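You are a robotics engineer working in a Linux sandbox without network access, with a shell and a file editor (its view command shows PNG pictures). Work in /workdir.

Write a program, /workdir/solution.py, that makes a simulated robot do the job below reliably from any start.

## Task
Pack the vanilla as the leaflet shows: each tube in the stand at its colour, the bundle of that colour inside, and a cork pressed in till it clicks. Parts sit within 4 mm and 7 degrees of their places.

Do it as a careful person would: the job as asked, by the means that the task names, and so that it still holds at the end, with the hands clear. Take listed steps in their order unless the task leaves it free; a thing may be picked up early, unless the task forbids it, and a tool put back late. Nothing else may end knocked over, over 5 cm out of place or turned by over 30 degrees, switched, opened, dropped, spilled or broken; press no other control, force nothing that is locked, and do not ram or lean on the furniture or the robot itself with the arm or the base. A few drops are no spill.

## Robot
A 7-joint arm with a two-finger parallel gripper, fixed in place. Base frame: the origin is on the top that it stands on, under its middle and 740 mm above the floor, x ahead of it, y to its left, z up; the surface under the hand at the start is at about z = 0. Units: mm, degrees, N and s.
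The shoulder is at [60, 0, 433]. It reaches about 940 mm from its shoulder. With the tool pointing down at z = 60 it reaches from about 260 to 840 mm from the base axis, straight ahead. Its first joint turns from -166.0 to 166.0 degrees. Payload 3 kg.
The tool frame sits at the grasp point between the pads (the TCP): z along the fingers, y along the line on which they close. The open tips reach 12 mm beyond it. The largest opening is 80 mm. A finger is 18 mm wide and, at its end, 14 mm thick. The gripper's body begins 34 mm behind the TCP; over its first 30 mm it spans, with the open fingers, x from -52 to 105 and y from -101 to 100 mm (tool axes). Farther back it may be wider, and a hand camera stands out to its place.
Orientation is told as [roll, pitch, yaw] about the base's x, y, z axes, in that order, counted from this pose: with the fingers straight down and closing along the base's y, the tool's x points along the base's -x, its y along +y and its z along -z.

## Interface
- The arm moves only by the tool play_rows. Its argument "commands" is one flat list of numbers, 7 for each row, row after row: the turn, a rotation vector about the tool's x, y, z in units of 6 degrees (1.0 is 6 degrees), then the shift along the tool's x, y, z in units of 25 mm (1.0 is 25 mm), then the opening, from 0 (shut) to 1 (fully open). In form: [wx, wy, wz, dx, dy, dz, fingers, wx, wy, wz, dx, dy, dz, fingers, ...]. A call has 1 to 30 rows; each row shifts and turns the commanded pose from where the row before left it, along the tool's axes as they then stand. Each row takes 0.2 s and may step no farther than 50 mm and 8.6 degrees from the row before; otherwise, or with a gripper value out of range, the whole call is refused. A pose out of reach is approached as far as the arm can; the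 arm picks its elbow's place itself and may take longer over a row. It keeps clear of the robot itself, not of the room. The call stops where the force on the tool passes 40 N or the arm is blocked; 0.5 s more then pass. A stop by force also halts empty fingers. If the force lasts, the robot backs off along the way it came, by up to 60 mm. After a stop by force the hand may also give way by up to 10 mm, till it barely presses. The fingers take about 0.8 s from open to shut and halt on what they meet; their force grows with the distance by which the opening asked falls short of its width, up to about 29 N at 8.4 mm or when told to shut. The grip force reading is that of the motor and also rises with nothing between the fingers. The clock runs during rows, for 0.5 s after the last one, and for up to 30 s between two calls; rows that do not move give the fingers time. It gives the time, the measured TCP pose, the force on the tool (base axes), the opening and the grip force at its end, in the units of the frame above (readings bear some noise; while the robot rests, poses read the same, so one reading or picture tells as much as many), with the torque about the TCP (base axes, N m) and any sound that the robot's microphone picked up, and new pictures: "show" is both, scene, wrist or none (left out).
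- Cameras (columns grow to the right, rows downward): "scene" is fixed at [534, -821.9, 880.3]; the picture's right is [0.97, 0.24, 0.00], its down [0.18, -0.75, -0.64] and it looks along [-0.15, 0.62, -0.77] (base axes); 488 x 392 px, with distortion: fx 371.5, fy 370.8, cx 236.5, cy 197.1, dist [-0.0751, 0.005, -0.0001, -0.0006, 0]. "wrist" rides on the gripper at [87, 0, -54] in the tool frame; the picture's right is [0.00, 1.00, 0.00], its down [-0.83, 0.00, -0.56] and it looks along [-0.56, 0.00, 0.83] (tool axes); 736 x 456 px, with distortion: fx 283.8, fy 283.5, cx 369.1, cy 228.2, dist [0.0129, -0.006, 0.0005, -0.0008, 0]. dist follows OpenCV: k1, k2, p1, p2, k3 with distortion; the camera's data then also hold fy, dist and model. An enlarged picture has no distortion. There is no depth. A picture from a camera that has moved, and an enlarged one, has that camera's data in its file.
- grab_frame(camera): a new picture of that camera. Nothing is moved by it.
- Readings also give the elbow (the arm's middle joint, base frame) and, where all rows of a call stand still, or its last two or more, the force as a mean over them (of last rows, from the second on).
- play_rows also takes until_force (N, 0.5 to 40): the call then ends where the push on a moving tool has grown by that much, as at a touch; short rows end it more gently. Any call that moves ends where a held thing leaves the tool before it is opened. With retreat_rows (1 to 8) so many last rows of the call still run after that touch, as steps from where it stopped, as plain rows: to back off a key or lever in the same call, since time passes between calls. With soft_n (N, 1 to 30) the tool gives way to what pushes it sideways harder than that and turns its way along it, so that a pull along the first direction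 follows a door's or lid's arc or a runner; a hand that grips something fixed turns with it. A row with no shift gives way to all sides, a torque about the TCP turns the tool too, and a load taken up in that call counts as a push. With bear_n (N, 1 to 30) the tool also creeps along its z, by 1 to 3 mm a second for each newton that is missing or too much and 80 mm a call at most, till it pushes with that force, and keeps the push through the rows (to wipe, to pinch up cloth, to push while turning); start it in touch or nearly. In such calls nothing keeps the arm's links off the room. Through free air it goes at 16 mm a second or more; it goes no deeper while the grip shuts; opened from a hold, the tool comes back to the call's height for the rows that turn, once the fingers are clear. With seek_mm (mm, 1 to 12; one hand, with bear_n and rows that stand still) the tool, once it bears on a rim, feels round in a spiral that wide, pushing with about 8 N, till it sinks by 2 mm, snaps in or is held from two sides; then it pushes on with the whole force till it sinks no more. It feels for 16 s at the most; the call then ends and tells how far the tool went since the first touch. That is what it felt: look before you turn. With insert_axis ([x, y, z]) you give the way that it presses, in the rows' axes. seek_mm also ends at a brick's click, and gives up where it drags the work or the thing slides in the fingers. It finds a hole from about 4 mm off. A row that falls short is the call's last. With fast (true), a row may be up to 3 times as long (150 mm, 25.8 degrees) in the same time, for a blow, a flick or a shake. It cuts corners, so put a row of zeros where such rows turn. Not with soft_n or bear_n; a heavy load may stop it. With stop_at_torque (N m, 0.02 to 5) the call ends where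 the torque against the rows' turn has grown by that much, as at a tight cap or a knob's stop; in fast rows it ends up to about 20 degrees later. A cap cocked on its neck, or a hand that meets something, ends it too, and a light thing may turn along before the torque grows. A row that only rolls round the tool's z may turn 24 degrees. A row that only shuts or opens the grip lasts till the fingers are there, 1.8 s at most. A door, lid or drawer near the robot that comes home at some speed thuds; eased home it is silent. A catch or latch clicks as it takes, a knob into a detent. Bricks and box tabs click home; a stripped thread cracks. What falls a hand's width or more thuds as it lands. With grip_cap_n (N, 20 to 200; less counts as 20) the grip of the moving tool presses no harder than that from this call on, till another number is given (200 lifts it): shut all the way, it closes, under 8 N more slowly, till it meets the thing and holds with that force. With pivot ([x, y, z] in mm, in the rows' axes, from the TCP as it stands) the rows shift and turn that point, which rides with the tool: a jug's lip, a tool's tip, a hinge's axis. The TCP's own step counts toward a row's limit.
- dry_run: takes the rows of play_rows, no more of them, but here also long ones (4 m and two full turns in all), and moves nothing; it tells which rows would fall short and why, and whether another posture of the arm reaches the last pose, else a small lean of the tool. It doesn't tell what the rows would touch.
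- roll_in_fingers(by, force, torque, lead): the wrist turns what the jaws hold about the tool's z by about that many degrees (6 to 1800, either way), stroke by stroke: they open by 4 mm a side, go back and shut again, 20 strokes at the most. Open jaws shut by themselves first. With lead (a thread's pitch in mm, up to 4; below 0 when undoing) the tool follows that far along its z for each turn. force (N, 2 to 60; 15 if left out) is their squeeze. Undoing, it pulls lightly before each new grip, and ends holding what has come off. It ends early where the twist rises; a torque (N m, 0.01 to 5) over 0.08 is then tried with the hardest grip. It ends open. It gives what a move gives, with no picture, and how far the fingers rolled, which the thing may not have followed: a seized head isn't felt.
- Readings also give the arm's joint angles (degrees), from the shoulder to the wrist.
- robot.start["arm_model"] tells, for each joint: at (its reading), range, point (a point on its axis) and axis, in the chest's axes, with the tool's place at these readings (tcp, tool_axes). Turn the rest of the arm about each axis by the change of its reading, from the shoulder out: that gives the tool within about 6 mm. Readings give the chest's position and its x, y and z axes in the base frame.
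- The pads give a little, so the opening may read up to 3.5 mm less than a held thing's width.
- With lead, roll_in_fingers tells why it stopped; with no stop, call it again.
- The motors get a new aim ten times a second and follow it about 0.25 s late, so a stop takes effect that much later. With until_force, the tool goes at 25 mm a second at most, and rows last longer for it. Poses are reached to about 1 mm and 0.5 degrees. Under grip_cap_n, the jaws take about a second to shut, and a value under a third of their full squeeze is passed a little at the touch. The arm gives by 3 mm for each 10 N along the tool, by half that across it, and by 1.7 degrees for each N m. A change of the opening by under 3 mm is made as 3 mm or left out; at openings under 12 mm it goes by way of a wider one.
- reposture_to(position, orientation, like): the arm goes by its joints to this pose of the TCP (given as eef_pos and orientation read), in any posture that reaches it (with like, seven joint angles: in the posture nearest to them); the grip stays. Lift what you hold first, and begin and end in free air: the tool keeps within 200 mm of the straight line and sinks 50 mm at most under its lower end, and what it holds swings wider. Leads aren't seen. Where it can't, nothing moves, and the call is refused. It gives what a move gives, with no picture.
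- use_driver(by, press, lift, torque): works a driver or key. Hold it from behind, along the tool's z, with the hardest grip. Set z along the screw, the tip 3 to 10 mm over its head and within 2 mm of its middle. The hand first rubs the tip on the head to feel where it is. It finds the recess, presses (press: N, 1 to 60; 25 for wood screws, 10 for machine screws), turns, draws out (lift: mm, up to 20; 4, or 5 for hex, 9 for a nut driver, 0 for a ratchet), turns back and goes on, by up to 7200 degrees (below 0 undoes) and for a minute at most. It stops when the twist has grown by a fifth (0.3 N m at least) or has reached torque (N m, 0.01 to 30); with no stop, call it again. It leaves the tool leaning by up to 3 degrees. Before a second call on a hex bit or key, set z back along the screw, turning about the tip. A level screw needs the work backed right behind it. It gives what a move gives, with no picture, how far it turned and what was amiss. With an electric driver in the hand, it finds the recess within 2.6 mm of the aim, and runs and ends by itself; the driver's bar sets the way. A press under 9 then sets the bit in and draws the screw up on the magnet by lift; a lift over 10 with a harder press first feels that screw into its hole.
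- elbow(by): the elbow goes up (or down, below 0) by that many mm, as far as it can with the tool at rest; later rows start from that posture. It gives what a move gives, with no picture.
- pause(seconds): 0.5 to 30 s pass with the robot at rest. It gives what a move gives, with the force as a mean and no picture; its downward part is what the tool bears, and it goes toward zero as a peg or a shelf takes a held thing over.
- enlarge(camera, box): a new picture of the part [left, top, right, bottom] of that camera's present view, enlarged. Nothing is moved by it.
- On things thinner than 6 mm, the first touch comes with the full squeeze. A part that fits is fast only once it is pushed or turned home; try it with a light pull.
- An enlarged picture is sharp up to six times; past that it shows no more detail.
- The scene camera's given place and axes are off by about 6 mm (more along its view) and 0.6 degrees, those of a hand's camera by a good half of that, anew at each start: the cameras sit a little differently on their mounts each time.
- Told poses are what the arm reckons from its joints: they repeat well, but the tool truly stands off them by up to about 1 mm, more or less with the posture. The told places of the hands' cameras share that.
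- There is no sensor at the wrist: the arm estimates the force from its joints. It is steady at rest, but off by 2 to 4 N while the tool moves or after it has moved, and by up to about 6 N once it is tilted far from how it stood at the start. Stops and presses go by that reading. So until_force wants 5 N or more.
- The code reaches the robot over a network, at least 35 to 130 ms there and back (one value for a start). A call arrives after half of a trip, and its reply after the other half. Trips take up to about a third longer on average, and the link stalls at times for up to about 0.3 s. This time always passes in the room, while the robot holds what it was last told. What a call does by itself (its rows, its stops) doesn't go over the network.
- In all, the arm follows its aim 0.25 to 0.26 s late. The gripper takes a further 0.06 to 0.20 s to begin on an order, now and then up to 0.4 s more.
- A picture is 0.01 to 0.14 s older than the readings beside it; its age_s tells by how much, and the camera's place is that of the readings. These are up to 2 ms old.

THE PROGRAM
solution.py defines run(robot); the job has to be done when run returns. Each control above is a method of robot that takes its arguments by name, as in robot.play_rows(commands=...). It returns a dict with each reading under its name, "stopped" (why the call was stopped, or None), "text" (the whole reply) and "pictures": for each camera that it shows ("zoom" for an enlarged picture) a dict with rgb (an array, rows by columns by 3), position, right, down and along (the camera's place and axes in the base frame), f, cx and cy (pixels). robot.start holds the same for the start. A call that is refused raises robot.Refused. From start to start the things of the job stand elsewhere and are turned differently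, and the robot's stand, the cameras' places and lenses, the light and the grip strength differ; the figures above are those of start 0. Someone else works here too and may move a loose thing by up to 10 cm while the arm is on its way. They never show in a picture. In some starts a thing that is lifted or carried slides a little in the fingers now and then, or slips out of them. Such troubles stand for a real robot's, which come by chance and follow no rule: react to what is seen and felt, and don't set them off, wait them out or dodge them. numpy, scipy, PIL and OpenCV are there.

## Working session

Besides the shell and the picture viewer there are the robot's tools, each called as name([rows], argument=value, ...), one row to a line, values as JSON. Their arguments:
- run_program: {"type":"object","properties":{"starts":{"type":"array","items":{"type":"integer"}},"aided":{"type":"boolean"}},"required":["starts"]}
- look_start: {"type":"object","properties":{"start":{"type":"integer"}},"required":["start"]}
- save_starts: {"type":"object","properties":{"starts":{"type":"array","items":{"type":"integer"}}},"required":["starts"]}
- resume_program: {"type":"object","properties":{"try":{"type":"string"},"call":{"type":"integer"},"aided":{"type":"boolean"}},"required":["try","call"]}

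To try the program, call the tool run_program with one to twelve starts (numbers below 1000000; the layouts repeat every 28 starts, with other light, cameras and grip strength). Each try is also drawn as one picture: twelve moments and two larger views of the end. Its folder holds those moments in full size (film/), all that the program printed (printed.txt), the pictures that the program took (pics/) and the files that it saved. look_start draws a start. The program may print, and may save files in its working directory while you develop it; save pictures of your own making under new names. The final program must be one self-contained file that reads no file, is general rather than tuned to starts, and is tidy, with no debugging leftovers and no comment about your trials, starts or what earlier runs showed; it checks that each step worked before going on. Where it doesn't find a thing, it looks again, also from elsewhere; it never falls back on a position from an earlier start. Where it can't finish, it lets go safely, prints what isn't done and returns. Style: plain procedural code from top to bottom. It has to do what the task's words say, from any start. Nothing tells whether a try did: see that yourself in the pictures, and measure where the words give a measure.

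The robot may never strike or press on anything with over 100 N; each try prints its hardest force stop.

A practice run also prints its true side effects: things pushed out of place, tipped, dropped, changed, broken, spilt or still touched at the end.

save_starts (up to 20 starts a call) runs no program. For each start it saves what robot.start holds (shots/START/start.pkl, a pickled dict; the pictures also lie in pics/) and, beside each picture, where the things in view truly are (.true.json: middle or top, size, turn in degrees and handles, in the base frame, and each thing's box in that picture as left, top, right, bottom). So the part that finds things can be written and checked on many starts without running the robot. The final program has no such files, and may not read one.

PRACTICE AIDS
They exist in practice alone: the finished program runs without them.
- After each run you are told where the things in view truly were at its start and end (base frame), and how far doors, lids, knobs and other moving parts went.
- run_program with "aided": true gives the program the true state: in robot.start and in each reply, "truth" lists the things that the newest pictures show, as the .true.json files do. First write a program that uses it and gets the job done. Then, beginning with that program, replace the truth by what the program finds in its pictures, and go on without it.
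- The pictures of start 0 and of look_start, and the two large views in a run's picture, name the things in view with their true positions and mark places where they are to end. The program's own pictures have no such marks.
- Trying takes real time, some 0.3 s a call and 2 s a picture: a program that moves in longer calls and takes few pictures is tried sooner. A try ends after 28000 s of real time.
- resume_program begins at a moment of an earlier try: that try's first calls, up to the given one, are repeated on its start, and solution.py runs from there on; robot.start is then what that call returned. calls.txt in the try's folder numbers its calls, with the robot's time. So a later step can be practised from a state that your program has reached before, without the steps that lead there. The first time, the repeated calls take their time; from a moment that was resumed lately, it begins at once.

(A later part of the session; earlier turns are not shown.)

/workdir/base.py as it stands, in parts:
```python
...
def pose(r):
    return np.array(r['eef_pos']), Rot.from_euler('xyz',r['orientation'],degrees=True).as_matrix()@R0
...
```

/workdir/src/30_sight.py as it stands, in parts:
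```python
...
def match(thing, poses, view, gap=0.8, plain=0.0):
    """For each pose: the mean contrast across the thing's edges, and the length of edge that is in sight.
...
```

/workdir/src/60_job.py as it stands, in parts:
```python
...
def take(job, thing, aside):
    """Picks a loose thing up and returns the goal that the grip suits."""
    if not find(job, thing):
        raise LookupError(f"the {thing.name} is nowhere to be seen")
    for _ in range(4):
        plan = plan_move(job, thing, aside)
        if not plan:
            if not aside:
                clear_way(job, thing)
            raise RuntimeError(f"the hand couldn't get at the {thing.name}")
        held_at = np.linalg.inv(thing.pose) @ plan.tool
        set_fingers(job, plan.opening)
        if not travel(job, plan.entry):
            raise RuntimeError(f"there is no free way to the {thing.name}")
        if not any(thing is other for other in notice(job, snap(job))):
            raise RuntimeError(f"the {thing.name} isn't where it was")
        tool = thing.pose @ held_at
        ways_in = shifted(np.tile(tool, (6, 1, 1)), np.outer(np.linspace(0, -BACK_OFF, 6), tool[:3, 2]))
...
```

run_program(starts=[10,11,12,13,14,15,16,17,18,20], aided=true)

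```text
start 10: the program ran to its end; ended at 2411 s after 1453 calls; force stops 0; side effects: none; picture: runs/017_start10/film.png
truly, at the start (base frame, mm): vanilla stand middle [352.0, -81.0, 17.0], turned -89.0 degrees; red label tube middle [403.0, 153.0, 75.0], turned -60.0 degrees; red tied vanilla bundle middle [623.0, -208.0, 22.0], turned -60.0 degrees; yellow label tube middle [272.0, 314.0, 75.0], turned 42.0 degrees; yellow tied vanilla bundle middle [571.0, -118.0, 22.0], turned -60.0 degrees; green label tube middle [279.0, 104.0, 75.0], turned -72.0 degrees; green tied vanilla bundle middle [649.0, -253.0, 22.0], turned -60.0 degrees; blue label tube middle [310.0, 207.0, 75.0], turned 19.0 degrees; blue tied vanilla bundle middle [597.0, -163.0, 22.0], turned -60.0 degrees; cork stopper middle [438.0, 99.0, 13.0], turned 43.0 degrees; cork stopper middle [463.0, 32.0, 13.0], turned 53.0 degrees; cork stopper middle [697.0, -460.0, 13.0], turned -50.0 degrees; cork stopper middle [499.0, -295.0, 13.0], turned -61.0 degrees; vanilla leaflet middle [650.0, 147.0, 133.0], turned -46.0 degrees; mug middle [262.0, 573.0, 48.0], turned 105.0 degrees
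truly, at the end (base frame, mm): vanilla stand middle [352.0, -81.0, 17.0], turned -89.0 degrees; red label tube middle [351.0, 19.0, 83.0], turned 133.0 degrees; red tied vanilla bundle middle [352.0, 19.0, 77.0], turned -114.0 degrees; green label tube middle [353.0, -114.0, 83.0], turned -35.0 degrees; green tied vanilla bundle middle [351.0, -113.0, 77.0], turned 54.0 degrees; blue label tube middle [353.0, -180.0, 83.0], turned -78.0 degrees; blue tied vanilla bundle middle [352.0, -180.0, 77.0], turned 54.0 degrees; cork stopper middle [364.0, -373.0, 13.0], turned 78.0 degrees; cork stopper middle [194.0, 346.0, 13.0], turned 49.0 degrees; cork stopper middle [513.0, -477.0, 13.0], turned 116.0 degrees; drying rest middle [610.0, -186.0, 7.0], turned -60.0 degrees
drop cork [463.0, 32.0, 245.0]
Setback: the cork slipped out of the fingers.
drop cork [651.0, -345.0, 154.0]
Setback: the cork slipped out of the fingers.
drop cork [500.0, -295.0, 85.0]
Setback: the cork slipped out of the fingers.
Not done: the cork at red.
Not done: the cork at green.
Not done: the cork at blue.
clock 2411.2 calls 1451 pictures 249

start 11: the program ran to its end; ended at 2099 s after 840 calls; force stops 0; side effects: none; picture: runs/017_start11/film.png
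truly, at the start (base frame, mm): vanilla stand middle [557.0, 99.0, 17.0], turned 153.0 degrees; red label tube middle [785.0, 295.0, 75.0], turned 116.0 degrees; red tied vanilla bundle middle [418.0, -126.0, 22.0], turned -135.0 degrees; yellow label tube middle [689.0, 421.0, 75.0], turned 70.0 degrees; yellow tied vanilla bundle middle [492.0, -53.0, 22.0], turned -135.0 degrees; green label tube middle [679.0, 324.0, 75.0], turned -79.0 degrees; green tied vanilla bundle middle [382.0, -163.0, 22.0], turned -135.0 degrees; blue label tube middle [808.0, 195.0, 75.0], turned 115.0 degrees; blue tied vanilla bundle middle [455.0, -89.0, 22.0], turned -135.0 degrees; cork stopper middle [618.0, 225.0, 13.0], turned -40.0 degrees; cork stopper middle [436.0, 330.0, 13.0], turned -100.0 degrees; cork stopper middle [239.0, -14.0, 13.0], turned -93.0 degrees; cork stopper middle [324.0, 204.0, 13.0], turned 148.0 degrees; drying rest middle [437.0, -108.0, 7.0], turned -135.0 degrees; vanilla leaflet middle [805.0, -28.0, 133.0], turned -135.0 degrees
truly, at the end (base frame, mm): vanilla stand middle [557.0, 99.0, 17.0], turned 153.0 degrees; red label tube middle [645.0, 54.0, 83.0], turned -93.0 degrees; red tied vanilla bundle middle [439.0, -106.0, 22.0], turned 45.0 degrees; yellow label tube middle [586.0, 84.0, 83.0], turned 34.0 degrees; yellow tied vanilla bundle middle [492.0, -53.0, 22.0], turned -135.0 degrees; green label tube middle [528.0, 114.0, 83.0], turned -103.0 degrees; green tied vanilla bundle middle [382.0, -163.0, 22.0], turned -135.0 degrees; blue label tube middle [469.0, 143.0, 83.0], turned 127.0 degrees; blue tied vanilla bundle middle [455.0, -89.0, 22.0], turned -135.0 degrees; cork stopper middle [618.0, 225.0, 13.0], turned -40.0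 degrees; cork stopper middle [436.0, 330.0, 13.0], turned -100.0 degrees; cork stopper middle [239.0, -14.0, 13.0], turned -93.0 degrees; cork stopper middle [324.0, 204.0, 13.0], turned 148.0 degrees; drying rest middle [437.0, -108.0, 7.0], turned -135.0 degrees; vanilla leaflet middle [805.0, -28.0, 133.0], turned -135.0 degrees; orange middle [467.0, -396.0, 35.0], turned -135.0 degrees
t at the blue bundle.
Setback: the hand couldn't get at the blue bundle.
Setback: the hand couldn't get at the blue bundle.
Setback: the hand couldn't get at the blue bundle.
Setback: the hand couldn't get at the blue bundle.
Setback: the hand couldn't get at the blue bundle.
Setback: the hand couldn't get at the red bundle.
Setback: the hand couldn't get at the blue bundle.
Setback: the hand couldn't get at the blue bundle.
Setback: the hand couldn't get at the blue bundle.
Setback: the hand couldn't get at the blue bundle.
Setback: the hand couldn't get at the blue bundle.
Setback: the hand couldn't get at the blue bundle.
Setback: the hand couldn't get at the red bundle.
Setback: the hand couldn't get at the blue bundle.
Setback: the hand couldn't get at the blue bundle.
Setback: the hand couldn't get at the blue bundle.
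Setback: the hand couldn't get at the blue bundle.
Setback: the hand couldn't get at the blue bundle.
Setback: the hand couldn't get at the blue bundle.
Setback: the hand couldn't get at the red bundle.
Setback: the hand couldn't get at the blue bundle.
Setback: the hand couldn't get at the blue bundle.
Setback: the hand couldn't get at the blue bundle.
Setback: the hand couldn't get at the blue bundle.
Setback: the hand couldn't get at the blue bundle.
Setback: the hand couldn't get at the blue bundle.
Setback: the hand couldn't get at the red bundle.
Setback: the hand couldn't get at the blue bundle.
Setback: the hand couldn't get at the blue bundle.
Setback: the hand couldn't get at the blue bundle.
Setback: the hand couldn't get at the blue bundle.
Setback: the hand couldn't get at the blue bundle.
Setback: the hand couldn't get at the blue bundle.
Setback: the hand couldn't get at the red bundle.
Setback: the hand couldn't get at the blue bundle.
Setback: the hand couldn't get at the blue bundle.
Setback: the hand couldn't get at the blue bundle.
Setback: the hand couldn't get at the blue bundle.
Setback: the hand couldn't get at the blue bundle.
Setback: the hand couldn't get at the blue bundle.
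CRASH first:first + 30].ravel().tolist(), **options))
                         ~~~~~~~~~~~~~~~~~~~^^^^^^^^^^^^^^^^^^^^^^^^^^^^^^^^^^^^^^^^^^^^^^^^^^^^^^^^^^^^^
  File "solution.py", line 1337, in g
    if _S.clock > 3000 or _time.process_time() > 900: raise KeyboardInterrupt('too long')
                                                      ^^^^^^^^^^^^^^^^^^^^^^^^^^^^^^^^^^^
KeyboardInterrupt: too long

clock 2099.0 calls 840 pictures 130

start 12: the program ran to its end; ended at 1289 s after 816 calls; force stops 0; side effects: none; picture: runs/017_start12/film.png
truly, at the start (base frame, mm): vanilla stand middle [328.0, -218.0, 17.0], turned 88.0 degrees; red label tube middle [459.0, 55.0, 75.0], turned -23.0 degrees; red tied vanilla bundle middle [352.0, -544.0, 22.0], turned -64.0 degrees; yellow label tube middle [273.0, 48.0, 75.0], turned -144.0 degrees; yellow tied vanilla bundle middle [307.0, -451.0, 22.0], turned -64.0 degrees; green label tube middle [223.0, -56.0, 75.0], turned -84.0 degrees; green tied vanilla bundle middle [375.0, -591.0, 22.0], turned -64.0 degrees; blue label tube middle [384.0, 134.0, 75.0], turned 151.0 degrees; blue tied vanilla bundle middle [330.0, -498.0, 22.0], turned -64.0 degrees; cork stopper middle [200.0, -335.0, 13.0], turned 68.0 degrees; cork stopper middle [110.0, -558.0, 13.0], turned -89.0 degrees; cork stopper middle [111.0, -223.0, 13.0], turned 78.0 degrees; cork stopper middle [114.0, -712.0, 13.0], turned 97.0 degrees; drying rest middle [341.0, -521.0, 7.0], turned -64.0 degrees; vanilla leaflet middle [581.0, -352.0, 133.0], turned -85.0 degrees
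truly, at the end (base frame, mm): vanilla stand middle [329.0, -218.0, 17.0], turned 88.0 degrees; red label tube middle [325.0, -317.0, 83.0], turned -82.0 degrees; red tied vanilla bundle middle [326.0, -317.0, 77.0], turned -174.0 degrees; yellow label tube middle [327.0, -251.0, 83.0], turned 33.0 degrees; yellow tied vanilla bundle middle [328.0, -252.0, 77.0], turned 178.0 degrees; green label tube middle [330.0, -186.0, 83.0], turned -84.0 degrees; green tied vanilla bundle middle [330.0, -186.0, 77.0], turned -150.0 degrees; blue label tube middle [332.0, -120.0, 83.0], turned 91.0 degrees; blue tied vanilla bundle middle [334.0, -119.0, 77.0], turned 150.0 degrees; cork stopper middle [325.0, -317.0, 159.0], turned 81.0 degrees; cork stopper middle [330.0, -186.0, 159.0], turned -42.0 degrees; cork stopper middle [327.0, -251.0, 159.0], turned 9.0 degrees; cork stopper middle [332.0, -120.0, 159.0], turned -176.0 degrees; vanilla leaflet middle [581.0, -352.0, 133.0], turned -85.0 degrees; drying rest middle [341.0, -521.0, 7.0], turned -64.0 degrees
drop yellow tube [325.0, -7.0, 185.0]
Setback: the yellow tube slipped out of the fingers.
drop blue tube [384.0, 136.0, 348.0]
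Setback: the blue tube slipped out of the fingers.
drop blue bundle [300.0, -512.0, 90.0]
Setback: the blue bundle slipped out of the fingers.
drop cork [113.0, -711.0, 85.0]
Setback: the cork slipped out of the fingers.
Setback: the cork slipped out of the fingers.
All four tubes are in the stand, filled and corked.
clock 1288.6 calls 813 pictures 125

start 13: the program ran to its end; ended at 1701 s after 976 calls; force stops 9, the hardest at 56 N; side effects: none; picture: runs/017_start13/film.png
truly, at the start (base frame, mm): vanilla stand middle [300.0, 233.0, 17.0], turned -138.0 degrees; red label tube middle [165.0, 412.0, 75.0], turned 170.0 degrees; red tied vanilla bundle middle [582.0, 247.0, 22.0], turned 0.0 degrees; yellow label tube middle [22.0, 308.0, 75.0], turned 174.0 degrees; yellow tied vanilla bundle middle [478.0, 248.0, 22.0], turned 0.0 degrees; green label tube middle [92.0, 294.0, 75.0], turned -83.0 degrees; green tied vanilla bundle middle [634.0, 247.0, 22.0], turned 0.0 degrees; blue label tube middle [13.0, 462.0, 75.0], turned 129.0 degrees; blue tied vanilla bundle middle [530.0, 247.0, 22.0], turned 0.0 degrees; cork stopper middle [582.0, 365.0, 13.0], turned -127.0 degrees; cork stopper middle [791.0, 88.0, 13.0], turned 65.0 degrees; cork stopper middle [564.0, 92.0, 13.0], turned 92.0 degrees; cork stopper middle [812.0, 299.0, 13.0], turned 142.0 degrees; drying rest middle [556.0, 247.0, 7.0], turned 0.0 degrees; vanilla leaflet middle [361.0, 568.0, 133.0], turned -2.0 degrees
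truly, at the end (base frame, mm): vanilla stand middle [300.0, 233.0, 17.0], turned -138.0 degrees; yellow label tube middle [325.0, 255.0, 83.0], turned 157.0 degrees; yellow tied vanilla bundle middle [328.0, 254.0, 77.0], turned 15.0 degrees; green label tube middle [276.0, 211.0, 83.0], turned -151.0 degrees; green tied vanilla bundle middle [279.0, 209.0, 77.0], turned 70.0 degrees; blue label tube middle [14.0, 320.0, 16.0], turned 25.0 degrees; blue tied vanilla bundle middle [14.0, 320.0, 12.0], turned 25.0 degrees; cork stopper middle [325.0, 255.0, 159.0], turned -107.0 degrees; cork stopper middle [-19.0, 389.0, 17.0], turned 26.0 degrees; vanilla leaflet middle [361.0, 568.0, 133.0], turned -2.0 degrees
drop cork [690.0, 233.0, 199.0]
Setback: the cork slipped out of the fingers.
Setback: the cork isn't where it was.
Setback: the cork isn't where it was.
Setback: the cork isn't where it was.
Setback: the cork isn't where it was.
Setback: the cork isn't where it was.
Setback: the cork didn't go in.
Setback: the cork didn't go in.
drop cork [468.0, 337.0, 232.0]
Setback: the cork slipped out of the fingers.
drop cork [440.0, 198.0, 225.0]
Setback: the cork slipped out of the fingers.
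Setback: the cork isn't where it was.
drop cork [813.0, 299.0, 84.0]
Setback: the cork slipped out of the fingers.
Setback: the cork didn't go in.
Setback: the cork didn't go in.
Setback: the cork didn't go in.
Setback: a move was stopped: the force on the tool passed its limit at 43 N (the readings are from after the stop); the commanded pose is now the measured one.
Setback: a move was stopped: the force on the tool passed its limit at 40 N (the readings are from after the stop); the commanded pose is now the measured one.
Setback: a move was stopped: the force on the tool passed its limit at 40 N (the readings are from after the stop); the commanded pose is now the measured one.
Setback: a move was stopped: the force on the tool passed its limit at 40 N (the readings are from after the stop); the commanded pose is now the measured one.
Setback: a move was stopped: the force on the tool passed its limit at 40 N (the readings are from after the stop); the commanded pose is now the measured one.
Setback: a move was stopped: the force on the tool passed its limit at 56 N (the readings are from after the stop); the commanded pose is now the measured one.
Setback: a move was stopped: the force on the tool passed its limit at 40 N (the readings are from after the stop); the commanded pose is now the measured one.
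Setback: a move was stopped: the force on the tool passed its limit at 40 N (the readings are from after the stop); the commanded pose is now the measured one.
Setback: a move was stopped: the force on the tool passed its limit at 40 N (the readings are from after the stop); the commanded pose is now the measured one.
Setback: the cork can't be brought there as it is held.
Not done: the cork at green.
Not done: the cork at blue.
clock 1700.8 calls 975 pictures 160

start 14: the program ran to its end; ended at 1263 s after 741 calls; force stops 0; side effects: none; picture: runs/017_start14/film.png
truly, at the start (base frame, mm): vanilla stand middle [271.0, -368.0, 17.0], turned 3.0 degrees; red label tube middle [298.0, -111.0, 75.0], turned -18.0 degrees; red tied vanilla bundle middle [295.0, -745.0, 22.0], turned -112.0 degrees; yellow label tube middle [96.0, -216.0, 75.0], turned -12.0 degrees; yellow tied vanilla bundle middle [334.0, -648.0, 22.0], turned -112.0 degrees; green label tube middle [245.0, -265.0, 75.0], turned 169.0 degrees; green tied vanilla bundle middle [276.0, -793.0, 22.0], turned -112.0 degrees; blue label tube middle [391.0, -250.0, 75.0], turned 140.0 degrees; blue tied vanilla bundle middle [314.0, -696.0, 22.0], turned -112.0 degrees; cork stopper middle [163.0, -536.0, 13.0], turned 62.0 degrees; cork stopper middle [295.0, -494.0, 13.0], turned -11.0 degrees; cork stopper middle [105.0, -558.0, 13.0], turned -8.0 degrees; cork stopper middle [40.0, -690.0, 13.0], turned -9.0 degrees; vanilla leaflet middle [537.0, -396.0, 133.0], turned -92.0 degrees
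truly, at the end (base frame, mm): vanilla stand middle [271.0, -368.0, 17.0], turned 3.0 degrees; red label tube middle [172.0, -373.0, 83.0], turned 66.0 degrees; red tied vanilla bundle middle [174.0, -373.0, 77.0], turned 173.0 degrees; yellow label tube middle [237.0, -370.0, 83.0], turned 60.0 degrees; yellow tied vanilla bundle middle [240.0, -370.0, 77.0], turned 162.0 degrees; green label tube middle [304.0, -367.0, 83.0], turned 122.0 degrees; green tied vanilla bundle middle [306.0, -369.0, 77.0], turned -175.0 degrees; blue label tube middle [402.0, -279.0, 15.0], turned 22.0 degrees; blue tied vanilla bundle middle [389.0, -245.0, 11.0], turned -158.0 degrees; cork stopper middle [172.0, -373.0, 159.0], turned 72.0 degrees; cork stopper middle [-28.0, -298.0, 13.0], turned -128.0 degrees; cork stopper middle [304.0, -367.0, 159.0], turned 30.0 degrees; cork stopper middle [370.0, -362.0, 35.0], turned -173.0 degrees
drop green tube [245.0, -265.0, 188.0]
Setback: the green tube slipped out of the fingers.
drop blue tube [387.0, -309.0, 226.0]
Setback: the blue tube slipped out of the fingers.
drop red bundle [265.0, -734.0, 91.0]
Setback: the red bundle slipped out of the fingers.
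drop cork [101.0, -629.0, 552.0]
Setback: the cork slipped out of the fingers.
Setback: the cork can't be brought there as it is held.
Setback: the cork can't be brought there as it is held.
Setback: the cork can't be brought there as it is held.
Setback: there is no place to put the cork down.
Setback: there is no place to put the cork down.
Setback: there is no place to put the cork down.
Setback: there is no place to put the cork down.
Setback: there is no place to put the cork down.
Setback: there is no place to put the cork down.
Setback: there is no place to put the cork down.
While putting down: there is no place to put the cork down.
While putting down: there is no place to put the cork down.
While putting down: there is no place to put the cork down.
drop cork [41.0, -689.0, 246.0]
Setback: the cork slipped out of the fingers.
Setback: the cork didn't go in.
Setback: the cork can't be brought there as it is held.
Setback: the cork can't be brought there as it is held.
Setback: the cork can't be brought there as it is held.
Setback: there is no place to put the cork down.
Setback: there is no place to put the cork down.
Setback: there is no place to put the cork down.
Setback: there is no place to put the cork down.
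Setback: there is no place to put the cork down.
Setback: there is no place to put the cork down.
Setback: there is no place to put the cork down.
Setback: there is no place to put the cork down.
Setback: there is no place to put the cork down.
Setback: there is no place to put the cork down.
While putting down: there is no place to put the cork down.
While putting down: there is no place to put the cork down.
While putting down: there is no place to put the cork down.
Not done: the cork at yellow.
Not done: the cork at blue.
clock 1263.3 calls 738 pictures 108

start 15: the program did not end by itself; ended at 18 s after 23 calls; force stops 0; side effects: none; picture: runs/017_start15/film.png
truly, at the start (base frame, mm): vanilla stand middle [341.0, 531.0, 17.0], turned -76.0 degrees; red label tube middle [418.0, 740.0, 75.0], turned -23.0 degrees; red tied vanilla bundle middle [293.0, 226.0, 22.0], turned -99.0 degrees; yellow label tube middle [167.0, 731.0, 75.0], turned -66.0 degrees; yellow tied vanilla bundle middle [309.0, 328.0, 22.0], turned -99.0 degrees; green label tube middle [203.0, 618.0, 75.0], turned -166.0 degrees; green tied vanilla bundle middle [285.0, 174.0, 22.0], turned -99.0 degrees; blue label tube middle [366.0, 827.0, 75.0], turned -13.0 degrees; blue tied vanilla bundle middle [301.0, 277.0, 22.0], turned -99.0 degrees; cork stopper middle [231.0, 502.0, 13.0], turned -78.0 degrees; cork stopper middle [185.0, 318.0, 13.0], turned -3.0 degrees; cork stopper middle [141.0, 600.0, 13.0], turned -40.0 degrees; cork stopper middle [348.0, 62.0, 13.0], turned 45.0 degrees
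truly, at the end (base frame, mm): vanilla stand middle [341.0, 531.0, 17.0], turned -76.0 degrees; red label tube middle [418.0, 740.0, 75.0], turned -23.0 degrees; red tied vanilla bundle middle [293.0, 226.0, 22.0], turned -99.0 degrees; yellow label tube middle [167.0, 731.0, 75.0], turned -66.0 degrees; yellow tied vanilla bundle middle [309.0, 328.0, 22.0], turned -99.0 degrees; green label tube middle [203.0, 618.0, 75.0], turned -166.0 degrees; green tied vanilla bundle middle [285.0, 174.0, 22.0], turned -99.0 degrees; blue label tube middle [366.0, 827.0, 75.0], turned -13.0 degrees; blue tied vanilla bundle middle [301.0, 277.0, 22.0], turned -99.0 degrees; cork stopper middle [231.0, 502.0, 13.0], turned -78.0 degrees; cork stopper middle [185.0, 318.0, 13.0], turned -3.0 degrees; cork stopper middle [141.0, 600.0, 13.0], turned -40.0 degrees; cork stopper middle [348.0, 62.0, 13.0], turned 45.0 degrees

start 16: the program did not end by itself; ended at 16 s after 22 calls; force stops 0; side effects: none; picture: runs/017_start16/film.png
truly, at the start (base frame, mm): vanilla stand middle [290.0, -269.0, 17.0], turned 72.0 degrees; red label tube middle [409.0, -30.0, 75.0], turned -84.0 degrees; red tied vanilla bundle middle [337.0, -575.0, 22.0], turned -78.0 degrees; yellow label tube middle [242.0, 126.0, 75.0], turned 38.0 degrees; yellow tied vanilla bundle middle [315.0, -473.0, 22.0], turned -78.0 degrees; green label tube middle [212.0, 1.0, 75.0], turned 171.0 degrees; green tied vanilla bundle middle [348.0, -626.0, 22.0], turned -78.0 degrees; blue label tube middle [341.0, 79.0, 75.0], turned 70.0 degrees; blue tied vanilla bundle middle [326.0, -524.0, 22.0], turned -78.0 degrees; cork stopper middle [422.0, -320.0, 13.0], turned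 96.0 degrees; cork stopper middle [173.0, -509.0, 13.0], turned 135.0 degrees; cork stopper middle [125.0, -212.0, 13.0], turned 101.0 degrees; cork stopper middle [163.0, -734.0, 13.0], turned 159.0 degrees; drying rest middle [332.0, -550.0, 7.0], turned -78.0 degrees
truly, at the end (base frame, mm): vanilla stand middle [290.0, -269.0, 17.0], turned 72.0 degrees; red label tube middle [409.0, -30.0, 75.0], turned -84.0 degrees; red tied vanilla bundle middle [337.0, -575.0, 22.0], turned -78.0 degrees; yellow label tube middle [242.0, 126.0, 75.0], turned 38.0 degrees; yellow tied vanilla bundle middle [315.0, -473.0, 22.0], turned -78.0 degrees; green label tube middle [212.0, 1.0, 75.0], turned 171.0 degrees; green tied vanilla bundle middle [348.0, -626.0, 22.0], turned -78.0 degrees; blue label tube middle [341.0, 79.0, 75.0], turned 70.0 degrees; blue tied vanilla bundle middle [326.0, -524.0, 22.0], turned -78.0 degrees; cork stopper middle [422.0, -320.0, 13.0], turned 96.0 degrees; cork stopper middle [173.0, -509.0, 13.0], turned 135.0 degrees; cork stopper middle [125.0, -212.0, 13.0], turned 101.0 degrees; cork stopper middle [163.0, -734.0, 13.0], turned 159.0 degrees

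start 17: the program ran to its end; ended at 928 s after 486 calls; force stops 0; side effects: none; picture: runs/017_start17/film.png
truly, at the start (base frame, mm): vanilla stand middle [444.0, -86.0, 17.0], turned 49.0 degrees; red label tube middle [490.0, 121.0, 75.0], turned -20.0 degrees; red tied vanilla bundle middle [673.0, -270.0, 22.0], turned -61.0 degrees; yellow label tube middle [256.0, 72.0, 75.0], turned 118.0 degrees; yellow tied vanilla bundle middle [622.0, -179.0, 22.0], turned -61.0 degrees; green label tube middle [303.0, -56.0, 75.0], turned -93.0 degrees; green tied vanilla bundle middle [698.0, -315.0, 22.0], turned -61.0 degrees; blue label tube middle [288.0, 140.0, 75.0], turned 169.0 degrees; blue tied vanilla bundle middle [647.0, -224.0, 22.0], turned -61.0 degrees; cork stopper middle [747.0, -144.0, 13.0], turned -166.0 degrees; cork stopper middle [587.0, -363.0, 13.0], turned 77.0 degrees; cork stopper middle [516.0, -169.0, 13.0], turned -36.0 degrees; cork stopper middle [764.0, -362.0, 13.0], turned -53.0 degrees; drying rest middle [660.0, -247.0, 7.0], turned -61.0 degrees
truly, at the end (base frame, mm): vanilla stand middle [444.0, -86.0, 17.0], turned 49.0 degrees; red label tube middle [378.0, -161.0, 83.0], turned -55.0 degrees; red tied vanilla bundle middle [782.0, -324.0, 8.0], turned 147.0 degrees; yellow label tube middle [422.0, -111.0, 83.0], turned 142.0 degrees; yellow tied vanilla bundle middle [422.0, -112.0, 77.0], turned -138.0 degrees; green label tube middle [466.0, -61.0, 83.0], turned 15.0 degrees; green tied vanilla bundle middle [466.0, -63.0, 77.0], turned 67.0 degrees; blue label tube middle [510.0, -12.0, 83.0], turned -71.0 degrees; blue tied vanilla bundle middle [509.0, -13.0, 77.0], turned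 -138.0 degrees; cork stopper middle [466.0, -61.0, 159.0], turned -166.0 degrees; cork stopper middle [587.0, -363.0, 13.0], turned 77.0 degrees; cork stopper middle [422.0, -111.0, 159.0], turned -23.0 degrees; cork stopper middle [510.0, -12.0, 159.0], turned -51.0 degrees; drying rest middle [660.0, -247.0, 7.0], turned -61.0 degrees; vanilla leaflet middle [697.0, 141.0, 133.0], turned -45.0 degrees
drop red bundle [612.0, -251.0, 119.0]
Setback: the red bundle slipped out of the fingers.
Setback: the red bundle slipped out of the fingers.
Setback: the hand couldn't get at the red bundle.
Setback: the hand couldn't get at the red bundle.
Setback: the hand couldn't get at the red bundle.
Setback: the hand couldn't get at the red bundle.
Setback: the hand couldn't get at the red bundle.
Setback: the hand couldn't get at the red bundle.
Setback: the hand couldn't get at the red bundle.
Setback: the hand couldn't get at the red bundle.
Setback: the hand couldn't get at the red bundle.
Setback: the hand couldn't get at the red bundle.
Setback: the hand couldn't get at the red bundle.
Setback: the hand couldn't get at the red bundle.
Not done: the bundle at red.
Not done: the cork at red.
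clock 927.4 calls 484 pictures 68

start 18: the program did not end by itself; ended at 44 s after 38 calls; force stops 0; side effects: none; picture: runs/017_start18/film.png
truly, at the start (base frame, mm): vanilla stand middle [417.0, 16.0, 17.0], turned -48.0 degrees; red label tube middle [592.0, 46.0, 75.0], turned -61.0 degrees; red tied vanilla bundle middle [233.0, -115.0, 22.0], turned -103.0 degrees; yellow label tube middle [654.0, 278.0, 75.0], turned -99.0 degrees; yellow tied vanilla bundle middle [257.0, -14.0, 22.0], turned -103.0 degrees; green label tube middle [559.0, -6.0, 75.0], turned 169.0 degrees; green tied vanilla bundle middle [222.0, -166.0, 22.0], turned -103.0 degrees; blue label tube middle [739.0, 126.0, 75.0], turned 158.0 degrees; blue tied vanilla bundle middle [245.0, -64.0, 22.0], turned -103.0 degrees; cork stopper middle [382.0, -235.0, 13.0], turned 114.0 degrees; cork stopper middle [-7.0, -199.0, 13.0], turned 58.0 degrees; cork stopper middle [249.0, -291.0, 13.0], turned -112.0 degrees; cork stopper middle [81.0, -194.0, 13.0], turned 86.0 degrees; orange middle [325.0, -537.0, 35.0], turned -135.0 degrees; drying rest middle [239.0, -90.0, 7.0], turned -103.0 degrees; vanilla leaflet middle [631.0, -196.0, 133.0], turned -134.0 degrees
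truly, at the end (base frame, mm): vanilla stand middle [417.0, 16.0, 17.0], turned -48.0 degrees; red label tube middle [592.0, 46.0, 75.0], turned -61.0 degrees; red tied vanilla bundle middle [233.0, -115.0, 22.0], turned -103.0 degrees; yellow tied vanilla bundle middle [257.0, -14.0, 22.0], turned -103.0 degrees; green label tube middle [559.0, -6.0, 75.0], turned 169.0 degrees; green tied vanilla bundle middle [222.0, -166.0, 22.0], turned -103.0 degrees; blue label tube middle [739.0, 126.0, 75.0], turned 158.0 degrees; blue tied vanilla bundle middle [245.0, -64.0, 22.0], turned -103.0 degrees; cork stopper middle [382.0, -235.0, 13.0], turned 114.0 degrees; cork stopper middle [-7.0, -199.0, 13.0], turned 58.0 degrees; cork stopper middle [249.0, -291.0, 13.0], turned -112.0 degrees; cork stopper middle [81.0, -194.0, 13.0], turned 86.0 degrees; drying rest middle [239.0, -90.0, 7.0], turned -103.0 degrees; vanilla leaflet middle [631.0, -196.0, 133.0], turned -134.0 degrees

start 20: the program ran to its end; ended at 1089 s after 685 calls; force stops 0; side effects: none; picture: runs/017_start20/film.png
truly, at the start (base frame, mm): vanilla stand middle [300.0, 255.0, 17.0], turned -81.0 degrees; red label tube middle [133.0, 364.0, 75.0], turned 69.0 degrees; red tied vanilla bundle middle [709.0, 343.0, 22.0], turned 1.0 degrees; yellow label tube middle [58.0, 338.0, 75.0], turned 116.0 degrees; yellow tied vanilla bundle middle [605.0, 341.0, 22.0], turned 1.0 degrees; green label tube middle [168.0, 215.0, 75.0], turned 25.0 degrees; green tied vanilla bundle middle [761.0, 344.0, 22.0], turned 1.0 degrees; blue label tube middle [-14.0, 445.0, 75.0], turned -29.0 degrees; blue tied vanilla bundle middle [657.0, 342.0, 22.0], turned 1.0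 degrees; cork stopper middle [536.0, -1.0, 13.0], turned -137.0 degrees; cork stopper middle [643.0, 440.0, 13.0], turned 87.0 degrees; cork stopper middle [436.0, 321.0, 13.0], turned -87.0 degrees; cork stopper middle [646.0, 192.0, 13.0], turned 112.0 degrees
truly, at the end (base frame, mm): vanilla stand middle [300.0, 255.0, 17.0], turned -81.0 degrees; red label tube middle [285.0, 353.0, 83.0], turned 44.0 degrees; red tied vanilla bundle middle [286.0, 354.0, 77.0], turned -66.0 degrees; yellow label tube middle [295.0, 288.0, 83.0], turned 92.0 degrees; yellow tied vanilla bundle middle [295.0, 289.0, 77.0], turned -79.0 degrees; green label tube middle [305.0, 222.0, 83.0], turned 97.0 degrees; green tied vanilla bundle middle [303.0, 223.0, 77.0], turned -157.0 degrees; blue label tube middle [314.0, 157.0, 83.0], turned -57.0 degrees; blue tied vanilla bundle middle [314.0, 158.0, 77.0], turned -90.0 degrees; cork stopper middle [295.0, 288.0, 159.0], turned -89.0 degrees; cork stopper middle [305.0, 222.0, 159.0], turned 109.0 degrees; cork stopper middle [314.0, 157.0, 159.0], turned -50.0 degrees; cork stopper middle [285.0, 353.0, 159.0], turned 147.0 degrees; vanilla leaflet middle [348.0, 588.0, 133.0], turned -1.0 degrees
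drop red tube [133.0, 365.0, 188.0]
Setback: the red tube slipped out of the fingers.
Setback: the green tube isn't where it was.
Setback: the green tube isn't where it was.
Setback: the green tube isn't where it was.
Setback: the green tube isn't where it was.
Setback: the green tube isn't where it was.
Setback: the green tube isn't where it was.
Setback: the green tube isn't where it was.
Setback: the green tube isn't where it was.
Setback: the green tube isn't where it was.
Setback: the green tube isn't where it was.
Setback: the green tube isn't where it was.
Setback: the green tube isn't where it was.
drop green bundle [686.0, 352.0, 161.0]
Setback: the green bundle slipped out of the fingers.
All four tubes are in the stand, filled and corked.
clock 1089.0 calls 685 pictures 95
```

```bash
cd /workdir; for s in 15 16 18; do tail -2 runs/017_start$s/trace.txt | cut -c1-200; cat runs/017_start$s/printed.txt | tail -3; done; dmesg 2>/dev/null | tail -5 | cut -c1-200; free -m; cat > tr.sh <<'E'
#!/bin/bash
# tr.sh run from to [pattern]
awk -v a=$2 -v b=$3 '{match($0,/c[0-9]+\]/); n=substr($0,RSTART+1,RLENGTH-2)+0; if(n>=a&&n<=b) print}' /workdir/runs/$1/trace.txt | grep -E "${4:-.}" | sed -E 's/^\[ *[0-9.]+ c([0-9]+)\] +/\1 /; s/stand@\[[^]]*\];? ?//; s/\.0([],])/\1/g; s/ \([0-9.]+s\)$//; s/; the commanded pose[^h]*(has|he )?.*heard/ heard/; s/, /,/g' | cut -c1-${W:-210}
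E
chmod +x tr.sh; for s in 10 11 12 13 14 17 20; do tail -1 runs/017_start$s/trace.txt; done; ./tr.sh 017_start10 300 470 'notice|RAISED|DROP|pack|plan_move|heard' | head -50
```

```text
[   0.0 c0]  survey 
[   2.0 c1]    glide  True to [-95.6, 536.7, 450.0] off [0.7, -0.1, -0.9] push -0.5 w 80.0 (0.0s)
[   0.0 c0]  survey 
[   1.4 c1]    glide  True to [141.2, -361.9, 450.0] off [-0.4, 0.4, -0.4] push -0.3 w 80.0 (0.0s)
[  43.4 c37]    travel  True qerr 1.1 tool [415.0, 46.0, 241.0] w 80.0 (0.0s)
[  43.4 c38]    snap  tool [415.0, 46.0, 241.0] z [0.0, -0.0, -1.0] (0.2s)
               total        used        free      shared  buff/cache   available
Mem:            3984         349        3055          13         808        3635
Swap:              0           0           0
[2411.2 c1451]  end pictures 249 cpu 504
[2099.0 c840]          end pictures 130 cpu 907
[1288.6 c813]  end pictures 125 cpu 226
[1700.8 c975]  end pictures 160 cpu 293
[1263.3 c738]  end pictures 108 cpu 223
[ 927.4 c484]  end pictures 68 cpu 282
[1089.0 c685]  end pictures 95 cpu 191
310 !play_rows stopped: stopped in row 10: the force on the tool changed by as much as was asked heard: None F [-0.4,-1.1,0.7] pos [345.9,-364.1,21.7] w 33.0
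317 notice  cork@[349,-371,13]t180
317 plan_move cork cost 21.6 final False to [268,303,27] up -1.0 grip [-2,0,10] lean [-0,-128,-0] open 56 q [-84,56,18,100,18,68,28]
323 notice  cork@[500,-295,14]; cork@[302,-413,13]t180
323 plan_move cork cost 21.1 final False to [483,-487,27] up -1.0 grip [-2,0,10] lean [-0,-128,-0] open 56 q [-85,59,14,92,16,75,24]
328 notice  cork@[302,-414,13]t180
341 !play_rows stopped: stopped in row 11: the force on the tool changed by as much as was asked heard: None F [1,-0.7,0.5] pos [483.9,-483.5,24] w 32.7
350 notice  cork@[480,-495,13]t180; cork@[697,-462,14]; cork@[500,-295,14]
350 plan_move cork cost 21.5 final False to [364,-371,27] up -1.0 grip [-2,0,10] lean [-0,-128,-0] open 56 q [-16,71,-26,75,-25,63,-49]
356 notice  cork@[481,-496,13]t180
368 !play_rows stopped: stopped in row 10: the force on the tool changed by as much as was asked heard: None F [-0.6,-2.1,-0.1] pos [363.3,-370.3,23.1] w 32.7
377 notice  cork@[367,-372,13]t180; cork@[499,-296,14]
377 plan_move cork cost 21.9 final False to [488,-472,27] up -1.0 grip [-2,0,10] lean [-0,-128,-0] open 56 q [-37,64,-7,79,-8,87,-15]
384 notice  cork@[367,-373,13]t180
396 !play_rows stopped: stopped in row 11: the force on the tool changed by as much as was asked heard: None F [-0.2,-0.1,0.9] pos [485.6,-472,22] w 33.3
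402 notice  cork@[489,-472,13]t180; cork@[500,-294,14]
402 plan_move cork cost 21.4 final False to [373,-389,27] up -1.0 grip [-2,0,10] lean [-0,-128,-0] open 56 q [-16,69,-22,78,-29,63,-46]
407 notice  cork@[490,-472,13]t180
420 !play_rows stopped: stopped in row 12: the force on the tool changed by as much as was asked heard: None F [0.7,-2.3,-0.1] pos [371.1,-387.5,22.9] w 32.7
428 notice  cork@[382,-393,13]t180
428 plan_move cork cost 21.6 final False to [270,263,27] up -1.0 grip [-2,0,10] lean [-0,-128,-0] open 56 q [-73,64,12,82,15,81,25]
434 notice  cork@[382,-394,13]t180; cork@[500,-295,14]
449 !play_rows stopped: stopped in row 10: the force on the tool changed by as much as was asked heard: None F [1.5,-1.1,-0.5] pos [266.7,263.7,21.9] w 33.0
457 notice  cork@[277,262,13]t180; cork@[436,99,13]
457 plan_move cork cost 22.1 final False to [426,-439,27] up -1.0 grip [-2,0,10] lean [-0,-128,-0] open 56 q [85,44,-13,128,-27,55,-16]
464 notice  cork@[277,262,13]t180
```

View /workdir/runs/017_start10/film.png

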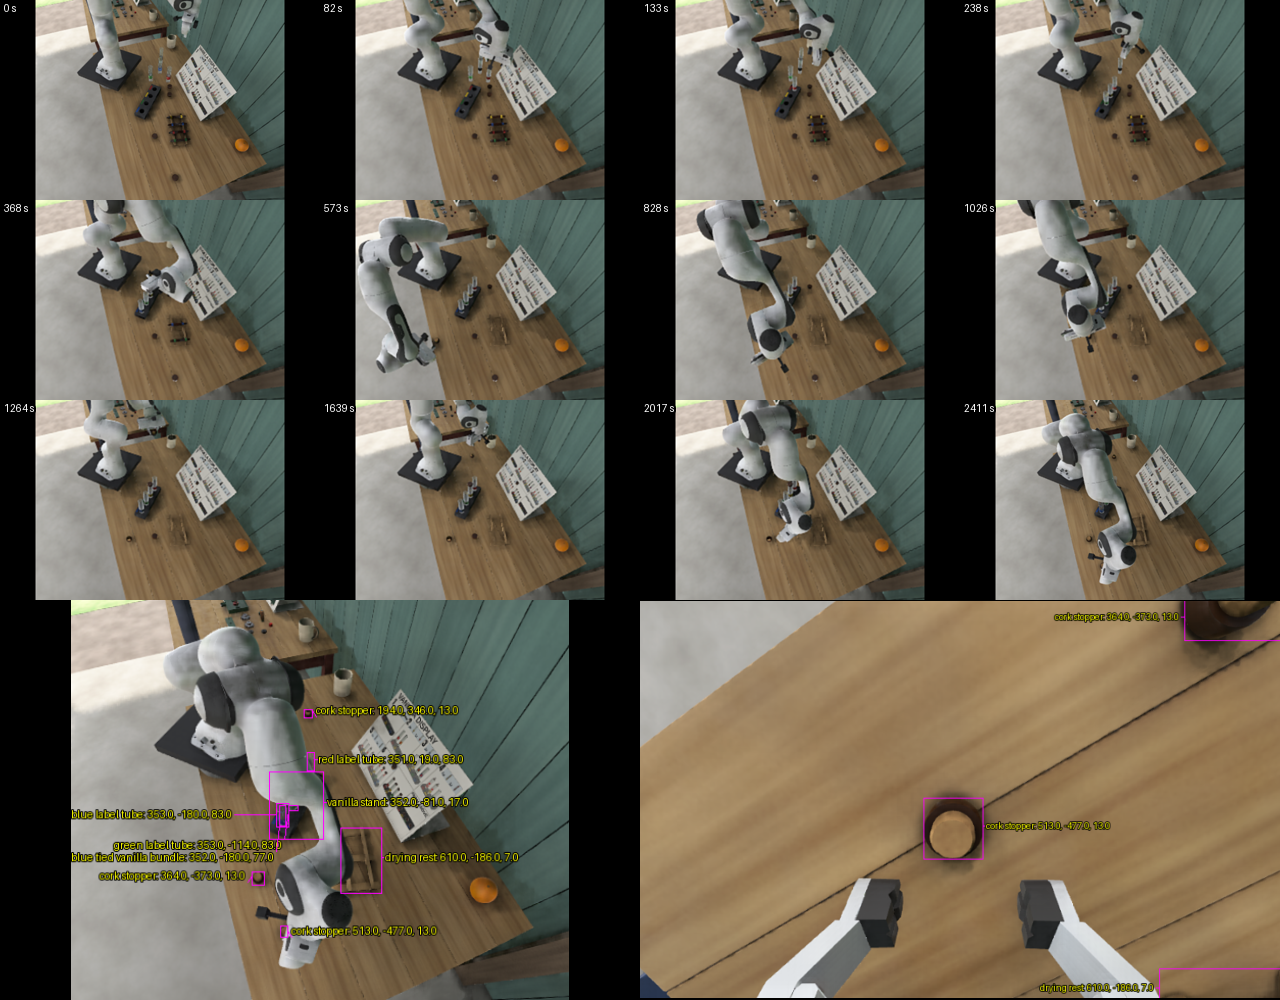

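```bash
cd /workdir; ./tr.sh 017_start13 290 980 'RAISED|DROP|pack|plan_move|measure|!rep|limit|seated' | sed 's/RuntimeError//; s/stopped: the force on the tool passed its limit//' | grep -v -E '^[0-9]+ (take|put|hover) cork RAISED .*(slipped|stopped|go in)' | cut -c1-180 | head -75
```

```text
290 !TEST DROP cork [690.5,232.9,198.6]
290 travel  RAISED ('the cork slipped out of the fingers')
306 plan_move cork cost 6.0 final True to [374,299,146] up 1.0 grip [0,0,25] lean [0,-45,0] open 56 q [41,71,-8,57,-12,60,-59]
313 take cork RAISED ("the cork isn't where it was")
318 plan_move cork cost 6.8 final True to [374,299,146] up 1.0 grip [-2,0,22] lean [0,-50,0] open 56 q [35,74,-1,50,-11,65,-45]
322 take cork RAISED ("the cork isn't where it was")
327 plan_move cork cost 5.6 final True to [374,299,146] up 1.0 grip [0,0,25] lean [0,-45,0] open 56 q [42,72,-9,56,-10,61,-59]
332 take cork RAISED ("the cork isn't where it was")
339 plan_move cork cost 4.8 final True to [374,299,146] up 1.0 grip [0,0,25] lean [0,-15,0] open 56 q [12,77,8,55,45,67,54]
347 take cork RAISED ("the cork isn't where it was")
352 plan_move cork cost 6.0 final True to [374,299,146] up 1.0 grip [0,0,25] lean [0,-45,0] open 56 q [38,72,-3,55,-17,63,-55]
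358 take cork RAISED ("the cork isn't where it was")
363 plan_move cork cost 6.4 final True to [374,299,146] up 1.0 grip [0,0,25] lean [0,-45,0] open 56 q [40,83,-10,35,-5,75,-48]
376 measure_load cork True cork@[380,303,201] e[4.8,2.3,0.2] grip [4.9,0.4,26.6] rot [0,-56.7,-0] axis [-0.189,-0.083,0.979]
380 measure_load cork True cork@[373,300,202] e[4.1,1.9,-1.2] grip [4.8,0.6,26.7] rot [0.1,-56.7,-0] axis [0.001,-0.004,1]
383 measure_load cork True cork@[374,300,171] e[4.7,2.5,-0.9] grip [4.8,0.6,26.7] rot [0.1,-56.6,-0] axis [-0.004,0.003,1]
386 measure_load cork True cork@[374,295,171] e[4.5,2.9,-1] grip [4.8,0.7,26.7] rot [0.1,-56.6,-0] axis [0.005,0,1]
391 measure_load cork True cork@[374,300,201] e[4.6,2.7,-0.8] grip [4.8,0.8,26.8] rot [0.1,-56.6,-0] axis [0.005,0,1]
394 measure_load cork True cork@[374,299,171] e[4.6,2.4,-1] grip [4.8,0.7,26.8] rot [0.1,-56.6,-0.1] axis [-0.006,0.003,1]
397 measure_load cork True cork@[370,295,175]t15 e[3.6,2,3.3] grip [5.9,0.7,20.7] rot [0.1,-41.2,-0.1] axis [0.242,0.111,0.964]
402 measure_load cork True cork@[374,300,198] e[3.2,2.5,1.2] grip [4.7,0.5,25.3] rot [0.1,-50.8,-0] axis [-0.132,-0.099,0.986]
405 measure_load cork True cork@[374,299,202] e[2.6,2.3,-0.3] grip [4.7,0.5,25.3] rot [0.1,-50.8,-0] axis [-0.005,0.002,1]
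408 measure_load cork True cork@[373,299,163] e[2.8,2.7,-0.3] grip [4.7,0.5,25.3] rot [0.1,-50.8,-0] axis [0.006,0.002,1]
427 shows_seated cork True
427 pack cork
430 plan_move cork cost 2.6 final True to [325,255,146] up 1.0 grip [0,0,25] lean [0,0,0] open 56 q [38,48,-3,102,5,29,-131]
441 !TEST DROP cork [468.2,336.9,232.3]
441 travel  RAISED ('the cork slipped out of the fingers')
451 plan_move cork cost 3.4 final True to [325,255,146] up 1.0 grip [0,0,25] lean [0,0,0] open 56 q [56,43,-6,115,11,23,-55]
466 measure_load cork True cork@[325,257,201] grip [-1.8,0.5,25.7] rot [0,0.3,-0] axis [0.001,-0.005,1]
469 measure_load cork True cork@[326,255,160] grip [-1.7,0.6,25.8] rot [0,0.3,-0] axis [-0.003,0.003,1]
488 shows_seated cork True
488 pack cork
491 plan_move cork cost 3.5 final True to [276,211,146] up 1.0 grip [0,0,25] lean [0,-15,0] open 56 q [7,40,2,117,6,37,-165]
502 !TEST DROP cork [440.1,198,225.2]
502 travel  RAISED ('the cork slipped out of the fingers')
513 plan_move cork cost 21.3 final False to [446,-1,27] up -1.0 grip [-2,0,10] lean [-0,-128,-0] open 56 q [2,49,10,112,22,65,18]
526 measure_load cork True cork@[447,-2,57]t153 e[1.9,-1.5,-1.7] grip [1.3,-0,8.9] rot [0,-154.5,-0] axis [-0.402,0.195,-0.895]
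529 measure_load cork True cork@[446,-1,58]t180 e[2.5,-1.3,-0.5] grip [1.5,-0.1,9] rot [0,-154.5,-0] axis [0,0.003,-1]
532 measure_load cork True cork@[451,-2,16]t176 e[-1.4,0.4,2.6] grip [5.9,-0.2,10.3] rot [0,-151.1,-0] axis [0.061,-0.017,-0.998]
538 plan_move cork cost 21.7 final False to [10,375,27] up -1.0 grip [-2,0,10] lean [-0,-128,-0] open 56 q [-4,53,-1,101,8,78,4]
553 measure_load cork True cork@[11,375,52]t153 e[2.5,0.3,-5.4] grip [4.2,0.2,3.9] rot [-0,-154.8,0] axis [-0.423,-0.154,-0.893]
557 measure_load cork True cork@[10,376,59]t180 e[3,3.8,-3.4] grip [4.1,0.2,3.8] rot [-0,-154.9,0] axis [-0.001,-0.001,-1]
560 measure_load cork True cork@[9,375,15]t180 e[3.2,3.2,-3.7] grip [4.1,0.1,3.9] rot [-0,-154.9,0] axis [-0.001,-0.001,-1]
565 plan_move cork cost 21.5 final False to [485,3,27] up -1.0 grip [-2,0,10] lean [-0,-128,-0] open 56 q [43,49,29,129,23,45,28]
578 measure_load cork True cork@[487,3,53]t151 e[1.6,-0.6,-5] grip [3.7,-0.1,5.4] rot [0,-156.8,-0] axis [-0.474,0.073,-0.878]
582 measure_load cork True cork@[486,4,59]t180 e[4.5,0.5,-3.2] grip [3.8,-0.1,5.5] rot [0,-156.7,-0] axis [-0.002,0,-1]
585 measure_load cork True cork@[486,3,15]t180 e[4.7,0,-4] grip [3.7,0,5.4] rot [0,-156.8,-0] axis [0.002,0.003,-1]
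593 plan_move cork cost 21.9 final False to [702,4,27] up -1.0 grip [-2,0,10] lean [-0,-128,-0] open 56 q [1,59,-1,89,1,85,-0]
600 take cork RAISED ("the cork isn't where it was")
606 plan_move cork cost 21.6 final False to [-61,362,27] up -1.0 grip [-2,0,10] lean [-0,-128,-0] open 56 q [-20,66,9,75,19,84,25]
621 measure_load cork True cork@[-60,363,59]t154 e[1.8,2.9,1.2] grip [0.9,0.2,11.1] rot [-0,-154.1,0] axis [-0.2,-0.392,-0.898]
624 measure_load cork True cork@[-61,361,59]t180 e[1.2,2.3,2.5] grip [0.8,0.3,11.1] rot [-0,-154.1,0] axis [-0.001,-0,-1]
627 measure_load cork True cork@[-61,361,20]t180 e[0.4,2.1,2.4] grip [0.8,0.3,11.1] rot [-0,-154.1,0] axis [-0.001,-0.001,-1]
635 plan_move cork cost 22.0 final False to [480,9,27] up -1.0 grip [-2,0,10] lean [-0,-128,-0] open 56 q [57,47,27,130,31,44,25]
651 measure_load cork True cork@[481,8,51]t150 e[2.8,-0.5,-3.8] grip [3.9,0.1,3.7] rot [-0,-157.9,0] axis [-0.498,0.024,-0.867]
655 measure_load cork True cork@[480,9,58]t180 e[4.2,-1,-2.6] grip [3.8,0,3.6] rot [-0,-157.9,-0] axis [-0.002,-0.002,-1]
658 measure_load cork True cork@[480,9,17]t180 e[3.7,-0.9,-2.4] grip [3.8,0.2,3.6] rot [-0,-157.9,0] axis [-0.004,-0.002,-1]
665 plan_move cork cost 21.7 final False to [723,16,27] up -1.0 grip [-2,0,10] lean [-0,-128,-0] open 56 q [13,57,-6,93,-8,80,-11]
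677 measure_load cork True cork@[724,18,55]t152 e[1.3,2.2,-3.1] grip [3.9,0.2,7.4] rot [-0,-155.7,0] axis [-0.108,-0.451,-0.886]
681 measure_load cork True cork@[723,16,58]t180 e[3,2.5,-1.8] grip [3.7,0.2,7.3] rot [-0,-155.8,0] axis [-0.001,-0.004,-1]
684 measure_load cork True cork@[723,16,17]t180 e[2.2,2.9,-1.8] grip [3.7,0.2,7.3] rot [-0,-155.8,0] axis [0,0.008,-1]
691 plan_move cork cost 21.8 final False to [535,52,27] up -1.0 grip [-2,0,10] lean [-0,-128,-0] open 56 q [41,73,-33,78,-21,53,-55]
705 measure_load cork True cork@[536,53,53]t153 e[1.3,1.3,-4.7] grip [3.9,0.1,5.4] rot [0,-155.1,-0] axis [-0.242,-0.389,-0.889]
709 measure_load cork True cork@[536,52,59]t180 e[3.6,1.9,-3.4] grip [3.9,0.1,5.4] rot [0,-155.2,-0] axis [-0.004,-0,-1]
712 measure_load cork True cork@[536,52,15]t180 e[4.1,2.2,-4] grip [3.9,0,5.4] rot [0,-155.2,-0] axis [0.004,-0.003,-1]
717 plan_move cork cost 21.5 final False to [-99,360,27] up -1.0 grip [-2,0,10] lean [-0,-128,-0] open 56 q [13,65,-2,76,-7,91,-8]
731 measure_load cork True cork@[-97,362,52]t154 e[2.8,2.3,0.5] grip [5.4,0.1,5.4] rot [-0,-154.2,0] axis [-0.295,-0.327,-0.898]
734 measure_load cork True cork@[-99,360,59]t180 e[0.7,2.2,1.8] grip [5.3,0.2,5.4] rot [-0,-154.2,0] axis [-0,-0.002,-1]
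737 measure_load cork True cork@[-99,360,20]t180 e[0.9,2,1.7] grip [5.4,0.3,5.4] rot [-0,-154.2,0] axis [-0,-0.002,-1]
745 plan_move cork cost 22.0 final False to [452,7,27] up -1.0 grip [-2,0,10] lean [-0,-128,-0] open 56 q [58,48,29,131,36,40,25]
762 measure_load cork True cork@[454,7,59]t153 e[2.1,-0.4,1.2] grip [1.1,-0,11] rot [0,-154.5,-0] axis [-0.441,0.074,-0.894]
765 measure_load cork True cork@[452,7,58]t180 e[2.2,-0.2,2.1] grip [1.1,-0.1,11.1] rot [0,-154.5,-0] axis [-0.004,-0.001,-1]
768 measure_load cork True cork@[453,7,21]t180 e[1.8,-0.1,2.7] grip [1.2,-0.1,11.1] rot [0,-154.5,-0] axis [0.003,0.004,-1]
775 plan_move cork cost 21.7 final False to [640,14,27] up -1.0 grip [-2,0,10] lean [-0,-128,-0] open 56 q [15,54,-7,100,-7,77,-11]
```

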